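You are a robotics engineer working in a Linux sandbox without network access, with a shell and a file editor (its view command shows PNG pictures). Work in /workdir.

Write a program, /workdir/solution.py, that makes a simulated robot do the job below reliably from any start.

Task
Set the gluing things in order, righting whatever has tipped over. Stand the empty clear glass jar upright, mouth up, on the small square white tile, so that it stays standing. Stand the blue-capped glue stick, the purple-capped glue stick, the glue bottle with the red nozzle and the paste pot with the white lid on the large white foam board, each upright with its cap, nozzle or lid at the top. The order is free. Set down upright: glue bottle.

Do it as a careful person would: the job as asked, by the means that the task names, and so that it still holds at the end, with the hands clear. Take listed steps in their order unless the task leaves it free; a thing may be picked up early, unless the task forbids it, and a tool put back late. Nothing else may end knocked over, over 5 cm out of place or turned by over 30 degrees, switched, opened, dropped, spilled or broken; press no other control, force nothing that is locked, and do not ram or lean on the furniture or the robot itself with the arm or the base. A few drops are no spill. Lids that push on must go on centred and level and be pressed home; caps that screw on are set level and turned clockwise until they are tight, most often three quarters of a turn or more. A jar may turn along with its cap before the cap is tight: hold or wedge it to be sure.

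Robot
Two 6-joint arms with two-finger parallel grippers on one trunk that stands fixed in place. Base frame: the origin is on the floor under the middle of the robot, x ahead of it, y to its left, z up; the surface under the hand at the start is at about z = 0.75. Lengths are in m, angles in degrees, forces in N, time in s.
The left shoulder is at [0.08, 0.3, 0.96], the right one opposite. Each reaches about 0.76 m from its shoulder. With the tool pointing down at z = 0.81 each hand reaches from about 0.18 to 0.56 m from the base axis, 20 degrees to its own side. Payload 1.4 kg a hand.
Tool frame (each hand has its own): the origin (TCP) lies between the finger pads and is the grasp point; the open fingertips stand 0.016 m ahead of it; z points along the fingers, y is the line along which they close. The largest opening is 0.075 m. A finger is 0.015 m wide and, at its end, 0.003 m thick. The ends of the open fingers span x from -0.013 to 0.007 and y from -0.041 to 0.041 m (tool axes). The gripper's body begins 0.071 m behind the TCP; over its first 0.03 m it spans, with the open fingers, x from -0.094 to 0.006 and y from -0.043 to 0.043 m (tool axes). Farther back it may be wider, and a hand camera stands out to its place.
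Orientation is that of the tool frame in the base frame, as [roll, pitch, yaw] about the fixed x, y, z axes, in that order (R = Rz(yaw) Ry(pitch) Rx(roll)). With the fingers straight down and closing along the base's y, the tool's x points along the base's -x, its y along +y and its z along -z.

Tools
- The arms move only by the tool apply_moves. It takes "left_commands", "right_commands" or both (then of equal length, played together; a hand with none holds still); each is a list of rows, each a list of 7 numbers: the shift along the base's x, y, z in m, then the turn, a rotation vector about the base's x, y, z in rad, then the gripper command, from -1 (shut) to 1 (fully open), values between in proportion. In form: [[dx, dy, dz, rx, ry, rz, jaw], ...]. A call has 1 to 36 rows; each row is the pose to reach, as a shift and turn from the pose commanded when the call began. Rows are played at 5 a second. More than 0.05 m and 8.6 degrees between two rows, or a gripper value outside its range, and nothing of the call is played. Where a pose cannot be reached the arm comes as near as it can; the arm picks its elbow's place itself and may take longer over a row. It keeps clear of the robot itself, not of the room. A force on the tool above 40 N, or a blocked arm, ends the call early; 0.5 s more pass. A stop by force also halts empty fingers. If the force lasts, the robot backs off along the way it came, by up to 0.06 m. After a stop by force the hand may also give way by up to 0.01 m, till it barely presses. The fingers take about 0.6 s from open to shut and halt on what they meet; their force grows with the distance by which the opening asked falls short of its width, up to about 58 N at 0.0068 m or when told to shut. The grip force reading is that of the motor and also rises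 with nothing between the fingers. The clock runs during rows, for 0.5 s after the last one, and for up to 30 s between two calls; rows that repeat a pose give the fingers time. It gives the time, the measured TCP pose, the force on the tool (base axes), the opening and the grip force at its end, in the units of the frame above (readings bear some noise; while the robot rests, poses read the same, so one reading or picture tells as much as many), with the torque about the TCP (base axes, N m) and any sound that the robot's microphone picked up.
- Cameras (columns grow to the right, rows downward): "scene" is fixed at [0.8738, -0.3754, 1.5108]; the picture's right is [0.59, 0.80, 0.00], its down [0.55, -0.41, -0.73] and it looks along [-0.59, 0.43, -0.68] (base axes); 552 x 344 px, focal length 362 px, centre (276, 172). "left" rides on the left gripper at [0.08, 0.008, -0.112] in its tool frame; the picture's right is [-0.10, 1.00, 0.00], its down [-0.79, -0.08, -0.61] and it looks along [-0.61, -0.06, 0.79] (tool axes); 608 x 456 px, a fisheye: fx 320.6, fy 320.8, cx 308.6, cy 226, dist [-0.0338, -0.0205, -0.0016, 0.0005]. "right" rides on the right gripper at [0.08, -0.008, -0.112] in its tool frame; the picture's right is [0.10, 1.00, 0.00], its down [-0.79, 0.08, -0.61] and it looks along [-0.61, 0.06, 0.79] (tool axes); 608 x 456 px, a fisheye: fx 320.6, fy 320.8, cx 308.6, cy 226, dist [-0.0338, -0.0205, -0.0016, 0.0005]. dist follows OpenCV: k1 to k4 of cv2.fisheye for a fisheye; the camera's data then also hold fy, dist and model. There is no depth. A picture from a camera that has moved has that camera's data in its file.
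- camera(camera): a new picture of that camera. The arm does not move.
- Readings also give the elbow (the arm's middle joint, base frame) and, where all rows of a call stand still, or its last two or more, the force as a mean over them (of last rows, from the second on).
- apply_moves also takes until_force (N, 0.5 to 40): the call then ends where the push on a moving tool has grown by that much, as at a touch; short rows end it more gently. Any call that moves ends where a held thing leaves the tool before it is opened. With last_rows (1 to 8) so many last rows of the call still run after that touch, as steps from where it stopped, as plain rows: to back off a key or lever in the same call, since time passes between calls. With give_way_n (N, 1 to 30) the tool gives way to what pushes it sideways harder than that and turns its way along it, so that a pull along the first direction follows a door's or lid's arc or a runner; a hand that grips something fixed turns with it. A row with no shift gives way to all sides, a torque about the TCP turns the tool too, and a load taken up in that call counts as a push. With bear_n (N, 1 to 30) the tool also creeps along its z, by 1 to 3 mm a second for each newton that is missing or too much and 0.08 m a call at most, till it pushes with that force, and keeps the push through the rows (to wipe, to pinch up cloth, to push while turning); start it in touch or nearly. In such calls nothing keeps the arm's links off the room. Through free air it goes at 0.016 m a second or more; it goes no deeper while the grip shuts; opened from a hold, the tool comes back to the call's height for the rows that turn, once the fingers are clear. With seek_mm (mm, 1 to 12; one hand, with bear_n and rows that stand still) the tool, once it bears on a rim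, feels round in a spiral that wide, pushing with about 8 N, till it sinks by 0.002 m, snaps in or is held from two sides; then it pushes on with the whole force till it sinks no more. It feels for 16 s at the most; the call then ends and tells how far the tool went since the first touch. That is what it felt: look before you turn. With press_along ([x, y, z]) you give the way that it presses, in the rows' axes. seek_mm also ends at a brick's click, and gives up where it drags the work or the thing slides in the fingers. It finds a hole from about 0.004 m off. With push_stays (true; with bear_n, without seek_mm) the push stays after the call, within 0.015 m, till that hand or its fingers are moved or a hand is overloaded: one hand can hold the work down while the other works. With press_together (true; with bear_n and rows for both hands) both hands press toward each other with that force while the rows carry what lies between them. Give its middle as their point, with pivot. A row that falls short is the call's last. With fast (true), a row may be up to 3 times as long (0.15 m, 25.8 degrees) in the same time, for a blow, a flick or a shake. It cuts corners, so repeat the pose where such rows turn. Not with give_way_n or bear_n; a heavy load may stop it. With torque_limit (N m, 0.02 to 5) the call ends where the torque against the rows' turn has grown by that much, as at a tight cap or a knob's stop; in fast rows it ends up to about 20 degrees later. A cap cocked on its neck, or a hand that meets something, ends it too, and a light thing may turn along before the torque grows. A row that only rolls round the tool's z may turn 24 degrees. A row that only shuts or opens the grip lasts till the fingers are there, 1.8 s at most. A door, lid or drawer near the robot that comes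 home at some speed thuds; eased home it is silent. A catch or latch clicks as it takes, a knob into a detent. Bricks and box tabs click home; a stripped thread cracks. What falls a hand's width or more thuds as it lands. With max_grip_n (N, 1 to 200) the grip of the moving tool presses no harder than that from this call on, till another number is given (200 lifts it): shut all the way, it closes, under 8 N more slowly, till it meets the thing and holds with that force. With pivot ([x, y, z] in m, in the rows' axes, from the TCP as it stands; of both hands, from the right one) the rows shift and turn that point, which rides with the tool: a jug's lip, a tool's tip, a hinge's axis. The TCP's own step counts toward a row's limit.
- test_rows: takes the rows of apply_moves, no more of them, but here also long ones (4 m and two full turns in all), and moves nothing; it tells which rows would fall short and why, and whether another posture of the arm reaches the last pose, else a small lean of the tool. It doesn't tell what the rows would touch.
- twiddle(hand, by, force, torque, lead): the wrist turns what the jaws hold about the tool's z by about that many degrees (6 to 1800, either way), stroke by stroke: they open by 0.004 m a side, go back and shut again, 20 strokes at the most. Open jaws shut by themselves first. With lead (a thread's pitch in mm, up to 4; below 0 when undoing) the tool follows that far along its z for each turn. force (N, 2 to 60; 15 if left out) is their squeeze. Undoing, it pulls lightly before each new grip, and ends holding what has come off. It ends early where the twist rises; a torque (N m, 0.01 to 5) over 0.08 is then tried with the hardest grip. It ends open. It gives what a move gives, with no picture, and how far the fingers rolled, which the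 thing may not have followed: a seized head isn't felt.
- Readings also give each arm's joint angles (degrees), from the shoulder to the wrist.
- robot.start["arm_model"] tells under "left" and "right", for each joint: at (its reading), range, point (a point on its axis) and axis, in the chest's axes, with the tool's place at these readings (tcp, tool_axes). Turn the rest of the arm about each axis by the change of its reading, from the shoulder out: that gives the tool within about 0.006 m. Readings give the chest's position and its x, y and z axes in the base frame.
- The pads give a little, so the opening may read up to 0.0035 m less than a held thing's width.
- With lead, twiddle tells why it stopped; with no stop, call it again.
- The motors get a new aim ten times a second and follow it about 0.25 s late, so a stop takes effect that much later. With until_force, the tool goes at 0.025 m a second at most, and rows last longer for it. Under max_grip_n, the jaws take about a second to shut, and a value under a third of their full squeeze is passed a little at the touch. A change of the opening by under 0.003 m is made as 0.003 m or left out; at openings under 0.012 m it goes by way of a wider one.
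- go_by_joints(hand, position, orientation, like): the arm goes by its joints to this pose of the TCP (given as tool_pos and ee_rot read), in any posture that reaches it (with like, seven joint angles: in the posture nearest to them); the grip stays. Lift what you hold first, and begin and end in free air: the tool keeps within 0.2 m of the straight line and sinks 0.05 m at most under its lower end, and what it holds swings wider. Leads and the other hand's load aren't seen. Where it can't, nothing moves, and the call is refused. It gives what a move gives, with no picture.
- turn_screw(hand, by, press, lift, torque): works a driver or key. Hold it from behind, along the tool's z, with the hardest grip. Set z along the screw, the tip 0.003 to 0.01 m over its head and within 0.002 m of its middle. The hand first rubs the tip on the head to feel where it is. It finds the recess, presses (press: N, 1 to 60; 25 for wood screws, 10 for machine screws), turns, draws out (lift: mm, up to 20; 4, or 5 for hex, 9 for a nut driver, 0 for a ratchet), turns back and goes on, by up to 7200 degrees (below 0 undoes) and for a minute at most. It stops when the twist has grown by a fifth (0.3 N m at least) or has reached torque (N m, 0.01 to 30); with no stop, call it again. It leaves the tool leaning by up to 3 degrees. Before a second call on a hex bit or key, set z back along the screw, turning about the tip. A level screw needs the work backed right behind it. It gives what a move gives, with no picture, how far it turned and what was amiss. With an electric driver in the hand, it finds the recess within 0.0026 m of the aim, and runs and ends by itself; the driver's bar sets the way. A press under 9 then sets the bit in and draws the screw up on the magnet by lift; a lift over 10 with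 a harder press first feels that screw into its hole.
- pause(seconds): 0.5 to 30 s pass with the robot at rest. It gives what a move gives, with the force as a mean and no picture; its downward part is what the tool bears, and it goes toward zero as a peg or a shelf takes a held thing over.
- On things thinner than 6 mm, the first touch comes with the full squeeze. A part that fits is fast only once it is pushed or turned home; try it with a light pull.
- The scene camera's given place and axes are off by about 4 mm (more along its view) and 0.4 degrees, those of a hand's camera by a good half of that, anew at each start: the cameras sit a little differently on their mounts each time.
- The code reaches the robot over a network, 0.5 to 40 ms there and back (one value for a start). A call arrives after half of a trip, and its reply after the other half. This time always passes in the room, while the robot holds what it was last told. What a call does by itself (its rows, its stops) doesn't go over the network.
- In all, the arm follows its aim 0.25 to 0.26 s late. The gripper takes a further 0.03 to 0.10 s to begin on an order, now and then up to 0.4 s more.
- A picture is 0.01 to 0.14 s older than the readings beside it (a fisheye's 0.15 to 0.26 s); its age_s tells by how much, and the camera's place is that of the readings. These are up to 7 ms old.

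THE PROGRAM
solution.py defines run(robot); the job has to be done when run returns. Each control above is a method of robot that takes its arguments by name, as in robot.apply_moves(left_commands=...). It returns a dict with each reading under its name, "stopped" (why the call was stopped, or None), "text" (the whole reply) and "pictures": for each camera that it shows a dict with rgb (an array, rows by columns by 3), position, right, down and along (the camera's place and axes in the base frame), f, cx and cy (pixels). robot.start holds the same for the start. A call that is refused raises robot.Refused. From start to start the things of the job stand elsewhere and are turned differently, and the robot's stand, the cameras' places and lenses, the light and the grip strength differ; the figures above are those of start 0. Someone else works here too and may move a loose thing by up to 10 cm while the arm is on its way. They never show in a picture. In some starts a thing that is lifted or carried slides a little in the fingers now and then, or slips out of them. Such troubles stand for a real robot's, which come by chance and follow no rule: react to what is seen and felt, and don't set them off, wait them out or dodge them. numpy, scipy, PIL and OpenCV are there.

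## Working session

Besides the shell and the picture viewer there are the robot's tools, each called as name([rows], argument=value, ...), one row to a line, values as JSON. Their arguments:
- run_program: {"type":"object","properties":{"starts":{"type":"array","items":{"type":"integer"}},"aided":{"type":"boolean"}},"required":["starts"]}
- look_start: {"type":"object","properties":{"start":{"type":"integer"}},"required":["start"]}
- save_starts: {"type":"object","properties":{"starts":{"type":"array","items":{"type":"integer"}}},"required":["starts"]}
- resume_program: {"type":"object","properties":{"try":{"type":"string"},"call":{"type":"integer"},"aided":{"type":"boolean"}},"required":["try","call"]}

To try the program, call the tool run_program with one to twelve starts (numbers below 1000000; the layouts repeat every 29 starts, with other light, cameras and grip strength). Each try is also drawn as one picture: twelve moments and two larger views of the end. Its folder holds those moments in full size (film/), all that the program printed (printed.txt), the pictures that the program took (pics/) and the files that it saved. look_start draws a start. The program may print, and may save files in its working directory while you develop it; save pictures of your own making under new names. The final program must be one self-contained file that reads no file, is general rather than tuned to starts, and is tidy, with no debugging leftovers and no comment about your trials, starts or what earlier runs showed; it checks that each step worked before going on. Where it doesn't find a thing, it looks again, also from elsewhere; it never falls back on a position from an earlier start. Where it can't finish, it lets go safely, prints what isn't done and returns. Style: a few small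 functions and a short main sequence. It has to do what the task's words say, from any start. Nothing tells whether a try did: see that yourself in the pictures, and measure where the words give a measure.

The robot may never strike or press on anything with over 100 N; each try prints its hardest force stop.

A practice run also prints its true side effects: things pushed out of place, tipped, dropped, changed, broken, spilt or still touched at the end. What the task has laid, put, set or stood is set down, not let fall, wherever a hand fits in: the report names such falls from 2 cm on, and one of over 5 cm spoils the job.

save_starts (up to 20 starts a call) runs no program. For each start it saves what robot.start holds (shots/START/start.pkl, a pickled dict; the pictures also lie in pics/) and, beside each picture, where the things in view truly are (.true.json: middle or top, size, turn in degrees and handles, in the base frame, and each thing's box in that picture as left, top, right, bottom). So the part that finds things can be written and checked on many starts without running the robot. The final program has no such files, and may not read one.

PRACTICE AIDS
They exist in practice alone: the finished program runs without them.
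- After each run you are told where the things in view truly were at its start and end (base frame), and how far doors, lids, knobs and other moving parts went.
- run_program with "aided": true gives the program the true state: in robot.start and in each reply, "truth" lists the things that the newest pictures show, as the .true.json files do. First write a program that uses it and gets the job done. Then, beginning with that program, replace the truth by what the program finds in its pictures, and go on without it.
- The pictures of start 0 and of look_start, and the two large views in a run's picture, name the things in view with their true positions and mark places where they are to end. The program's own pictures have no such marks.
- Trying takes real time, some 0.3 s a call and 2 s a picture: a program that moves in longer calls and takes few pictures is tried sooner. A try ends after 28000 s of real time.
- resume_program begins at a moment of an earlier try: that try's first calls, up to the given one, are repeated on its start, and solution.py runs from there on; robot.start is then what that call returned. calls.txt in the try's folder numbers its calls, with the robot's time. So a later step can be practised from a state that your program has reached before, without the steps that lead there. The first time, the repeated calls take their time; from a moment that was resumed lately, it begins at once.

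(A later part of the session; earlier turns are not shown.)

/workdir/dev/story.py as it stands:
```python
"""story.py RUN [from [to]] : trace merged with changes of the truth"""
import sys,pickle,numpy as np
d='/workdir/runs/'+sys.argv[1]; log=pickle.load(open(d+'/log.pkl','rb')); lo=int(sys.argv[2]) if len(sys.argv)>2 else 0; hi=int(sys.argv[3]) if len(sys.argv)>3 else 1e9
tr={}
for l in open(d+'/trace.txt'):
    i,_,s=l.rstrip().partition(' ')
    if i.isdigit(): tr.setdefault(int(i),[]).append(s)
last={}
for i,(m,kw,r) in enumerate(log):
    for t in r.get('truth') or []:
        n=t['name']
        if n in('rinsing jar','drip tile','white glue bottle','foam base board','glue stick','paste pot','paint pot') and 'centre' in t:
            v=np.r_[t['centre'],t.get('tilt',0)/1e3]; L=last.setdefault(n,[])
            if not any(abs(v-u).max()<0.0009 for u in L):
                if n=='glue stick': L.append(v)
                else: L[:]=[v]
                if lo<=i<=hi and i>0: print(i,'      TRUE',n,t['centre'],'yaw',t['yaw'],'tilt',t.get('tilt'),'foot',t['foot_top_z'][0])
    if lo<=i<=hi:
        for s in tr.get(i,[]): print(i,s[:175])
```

View /workdir/view/c.png

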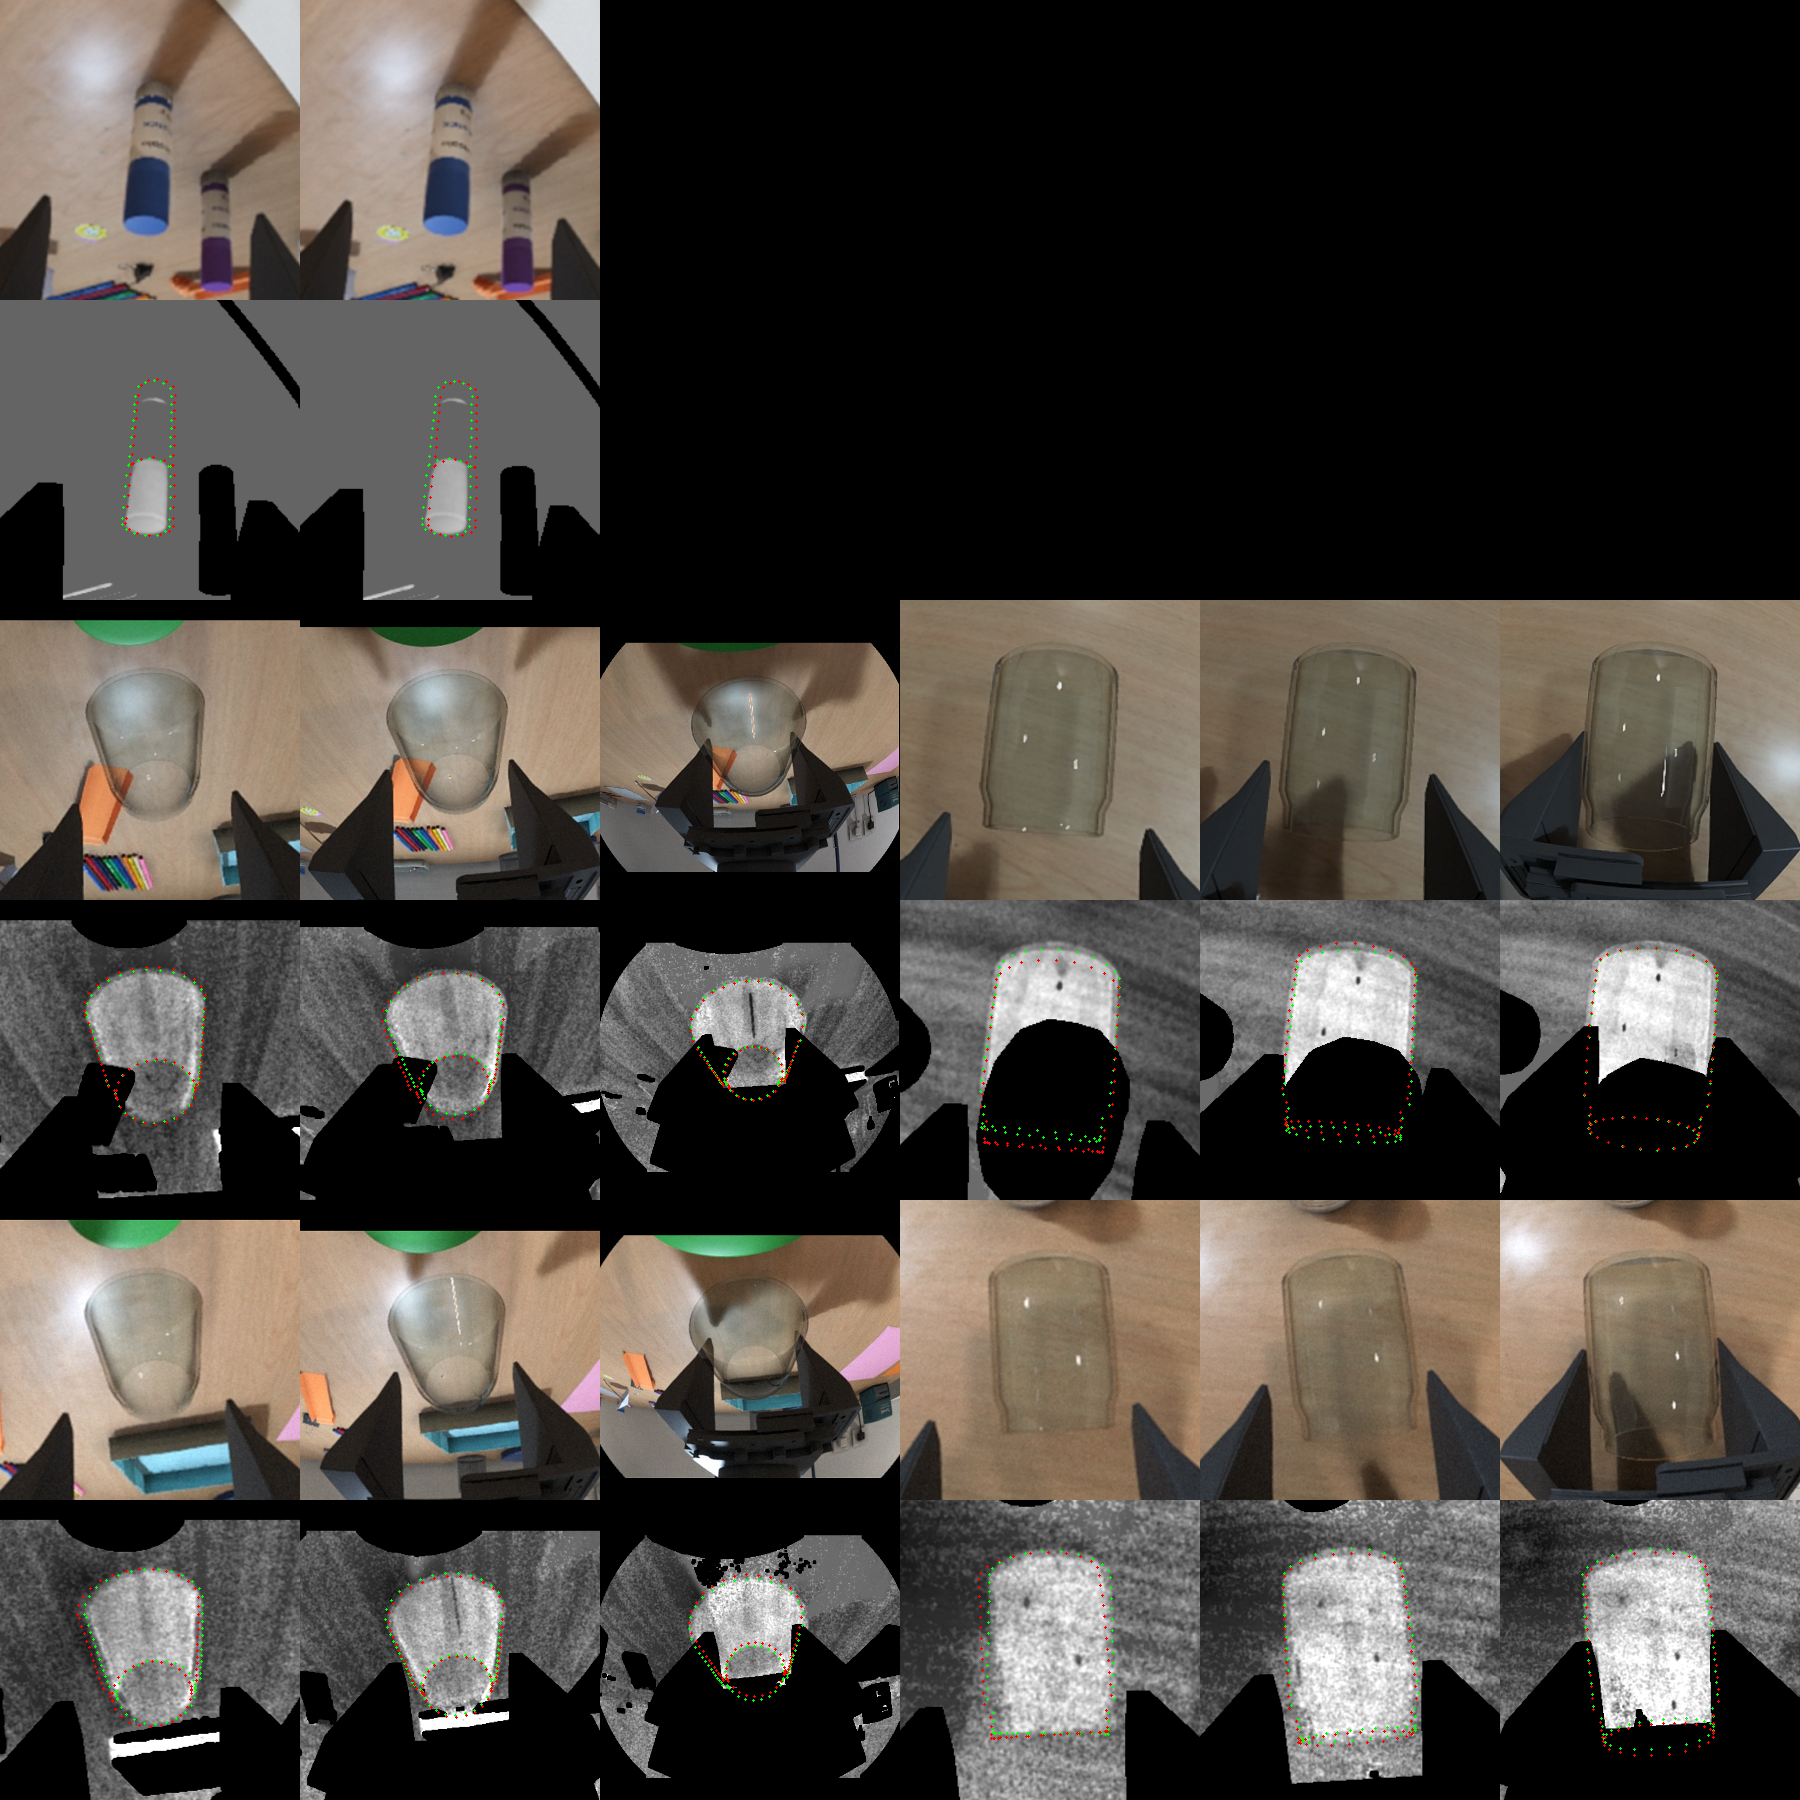

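```bash
cd /workdir/dev && python story.py 010_start0 200 372 | grep -v -e settle -e lower | cut -c1-150 | awk 'NR<75'; echo; python story.py 010_start5 185 205 | grep -v -e settle -e lower | cut -c1-150
```

```text
200       TRUE white glue bottle [0.378, -0.127, 0.842] yaw -32.0 tilt 0 foot 0.755
203 sight bottle (0.3802 -0.1213 0.7550 h60.0 t0.0) (0.3805 -0.1233 0.7552 h60.0 t-0.0) [0.46] [246.14]
203 plan jar left 10.42 (0.5454 0.2324 0.7830 h1.4 t155.0) (0.4926 0.0203 0.7830 h-75.0 t155.0)
209 sight jar (0.4954 0.2312 0.7830 h1.4 t90.0) (0.4992 0.2314 0.7801 h0.8 t90.0) [0.33] [579.41]
213 sight jar (0.4992 0.2314 0.7830 h0.8 t90.0) (0.5022 0.2313 0.7783 h2.8 t90.0) [0.29] [695.95]
220 sight jar (0.5022 0.2313 0.7830 h2.8 t90.0) (0.5013 0.2326 0.7825 h0.9 t90.0) [0.24] [621.34]
222       TRUE rinsing jar [0.54, 0.224, 0.783] yaw -90.0 tilt 91 foot 0.749
222 grip jar 0.0658
223       TRUE rinsing jar [0.536, 0.225, 0.806] yaw -90.0 tilt 92 foot 0.771
225 sight jar (0.4979 0.2332 0.8071 h0.8 t91.2) (0.4972 0.2335 0.8078 h0.8 t92.3) [0.26] [594.83]
226       TRUE rinsing jar [0.525, 0.135, 0.813] yaw -128.0 tilt 92 foot 0.779
227       TRUE rinsing jar [0.49, 0.027, 0.813] yaw -166.0 tilt 91 foot 0.779
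228       TRUE rinsing jar [0.489, 0.027, 0.809] yaw -166.0 tilt 91 foot 0.775
229       TRUE rinsing jar [0.488, 0.028, 0.807] yaw -166.0 tilt 91 foot 0.773
230       TRUE rinsing jar [0.488, 0.028, 0.808] yaw -166.0 tilt 92 foot 0.774
231       TRUE rinsing jar [0.489, 0.028, 0.81] yaw -166.0 tilt 91 foot 0.775
232       TRUE rinsing jar [0.49, 0.027, 0.811] yaw -166.0 tilt 91 foot 0.776
236 sight jar (0.4800 0.0686 0.8133 h-75.2 t90.0) (0.4817 0.0684 0.8116 h-75.2 t90.2) [0.3] [590.45]
237       TRUE rinsing jar [0.491, 0.026, 0.8] yaw -166.0 tilt 91 foot 0.766
238       TRUE rinsing jar [0.491, 0.026, 0.799] yaw -166.0 tilt 91 foot 0.764
239       TRUE rinsing jar [0.49, 0.027, 0.795] yaw -166.0 tilt 91 foot 0.761
240       TRUE rinsing jar [0.488, 0.028, 0.789] yaw -166.0 tilt 92 foot 0.755
241       TRUE rinsing jar [0.489, 0.027, 0.786] yaw -166.0 tilt 91 foot 0.751
242       TRUE rinsing jar [0.489, 0.027, 0.783] yaw -166.0 tilt 91 foot 0.748
245       TRUE rinsing jar [0.489, 0.028, 0.783] yaw -166.0 tilt 90 foot 0.75
248 sight jar (0.4796 0.0686 0.7830 h-75.0 t90.0) (0.4808 0.0722 0.7810 h-74.8 t90.0) [0.23] [612.84]
248 plan jar right 3.832 (0.4926 0.0203 0.7830 h-75.0 t215.0) (0.3428 0.1806 0.8060 h75.0 t125.0)
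256 sight jar (0.4796 0.0686 0.7830 h-75.0 t90.0) (0.4778 0.0765 0.7810 h-74.8 t90.0) [0.34] [560.33]
264 sight jar (0.4778 0.0765 0.7830 h-74.8 t90.0) (0.4797 0.0741 0.7816 h-75.0 t90.0) [0.32] [659.29]
270 sight jar (0.4797 0.0741 0.7830 h-75.0 t90.0) (0.4803 0.0738 0.7823 h-75.5 t90.0) [0.37] [383.34]
275       TRUE rinsing jar [0.49, 0.028, 0.783] yaw -165.0 tilt 91 foot 0.749
275 grip jar 0.0649
276       TRUE rinsing jar [0.49, 0.026, 0.805] yaw -166.0 tilt 90 foot 0.772
278 sight jar (0.4794 0.0720 0.8050 h-75.5 t89.2) (0.4808 0.0736 0.8049 h-75.5 t90.9) [0.42] [420.26]
279       TRUE rinsing jar [0.434, 0.006, 0.81] yaw -129.0 tilt 65 foot 0.761
280       TRUE rinsing jar [0.364, 0.092, 0.815] yaw -52.0 tilt 24 foot 0.761
281       TRUE rinsing jar [0.339, 0.171, 0.822] yaw -14.0 tilt 3 foot 0.776
282       TRUE rinsing jar [0.342, 0.173, 0.825] yaw -15.0 tilt 2 foot 0.78
283       TRUE rinsing jar [0.343, 0.169, 0.82] yaw -15.0 tilt 2 foot 0.775
284       TRUE rinsing jar [0.343, 0.169, 0.821] yaw -15.0 tilt 2 foot 0.775
289 sight jar (0.3437 0.1805 0.7852 h75.0 t-0.1) (0.3453 0.1814 0.7840 h75.0 t0.9) [0.3] [317.95]
290       TRUE rinsing jar [0.342, 0.169, 0.803] yaw -15.0 tilt 2 foot 0.758
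291       TRUE rinsing jar [0.341, 0.17, 0.801] yaw -15.0 tilt 2 foot 0.756
292       TRUE rinsing jar [0.342, 0.171, 0.801] yaw -15.0 tilt 2 foot 0.756
293       TRUE rinsing jar [0.343, 0.171, 0.801] yaw -15.0 tilt 2 foot 0.756
294       TRUE rinsing jar [0.343, 0.171, 0.8] yaw -15.0 tilt 0 foot 0.756
297 sight jar (0.3428 0.1806 0.7560 h75.0 t0.0) (0.3478 0.1848 0.7598 h75.0 t-0.0) [0.33] [492.26]
329 review board (0.3810 -0.1904 0.7500 h180.5 t-0.0) 0.6294
329 review bottle (0.3781 -0.1229 0.7550 h69.6 t0.0) 0.4787
329 find bottle (0.3781 -0.1228 0.7550 h177.0 t-0.0) 0.4745
329 review blue stick (0.4162 -0.2670 0.7550 h53.1 t0.0) 0.3796
329 find blue stick (0.4161 -0.2669 0.7550 h5.6 t0.0) 0.3708
329 review purple stick (0.4144 -0.1999 0.7550 h78.1 t0.0) 0.4038
329 find purple stick (0.4143 -0.2002 0.7550 h-12.3 t-0.0) 0.4046
329 review tile (0.3415 0.1806 0.7500 h9.8 t0.0) 0.5395
329 review paste pot (0.3448 -0.1999 0.7550 h-26.6 t-0.0) 0.2113
329 find paste pot (0.3448 -0.1999 0.7550 h7.8 t-0.0) 0.212
351 find paste pot (0.7767 0.4390 0.7760 h192.1 t90.0) 0.2255

185       TRUE white glue bottle [0.348, -0.039, 0.845] yaw 16.0 tilt 1 foot 0.757
186       TRUE white glue bottle [0.349, -0.04, 0.843] yaw 16.0 tilt 1 foot 0.755
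187       TRUE white glue bottle [0.35, -0.041, 0.843] yaw 16.0 tilt 1 foot 0.755
188       TRUE white glue bottle [0.351, -0.041, 0.843] yaw 16.0 tilt 1 foot 0.755
189       TRUE white glue bottle [0.349, -0.042, 0.842] yaw 16.0 tilt 0 foot 0.755
192 sight bottle (0.3469 -0.0422 0.7550 h-75.0 t0.0) (0.3473 -0.0451 0.7566 h-75.0 t-0.0) [0.39] [240.65]
192 plan jar left 16.38 (0.6872 0.1128 0.7862 h-41.7 t130.0) (0.4838 -0.0370 0.7862 h-75.0 t130.0)
193       TRUE rinsing jar [0.685, -0.004, 0.783] yaw -16.0 tilt 90 foot 0.737
197 sight jar (0.6751 0.1236 0.7830 h-41.7 t90.0) (0.6698 0.1230 0.7811 h-43.7 t90.0) [0.02] [281.39]
197 TROUBLE the jar is no longer where it was
```

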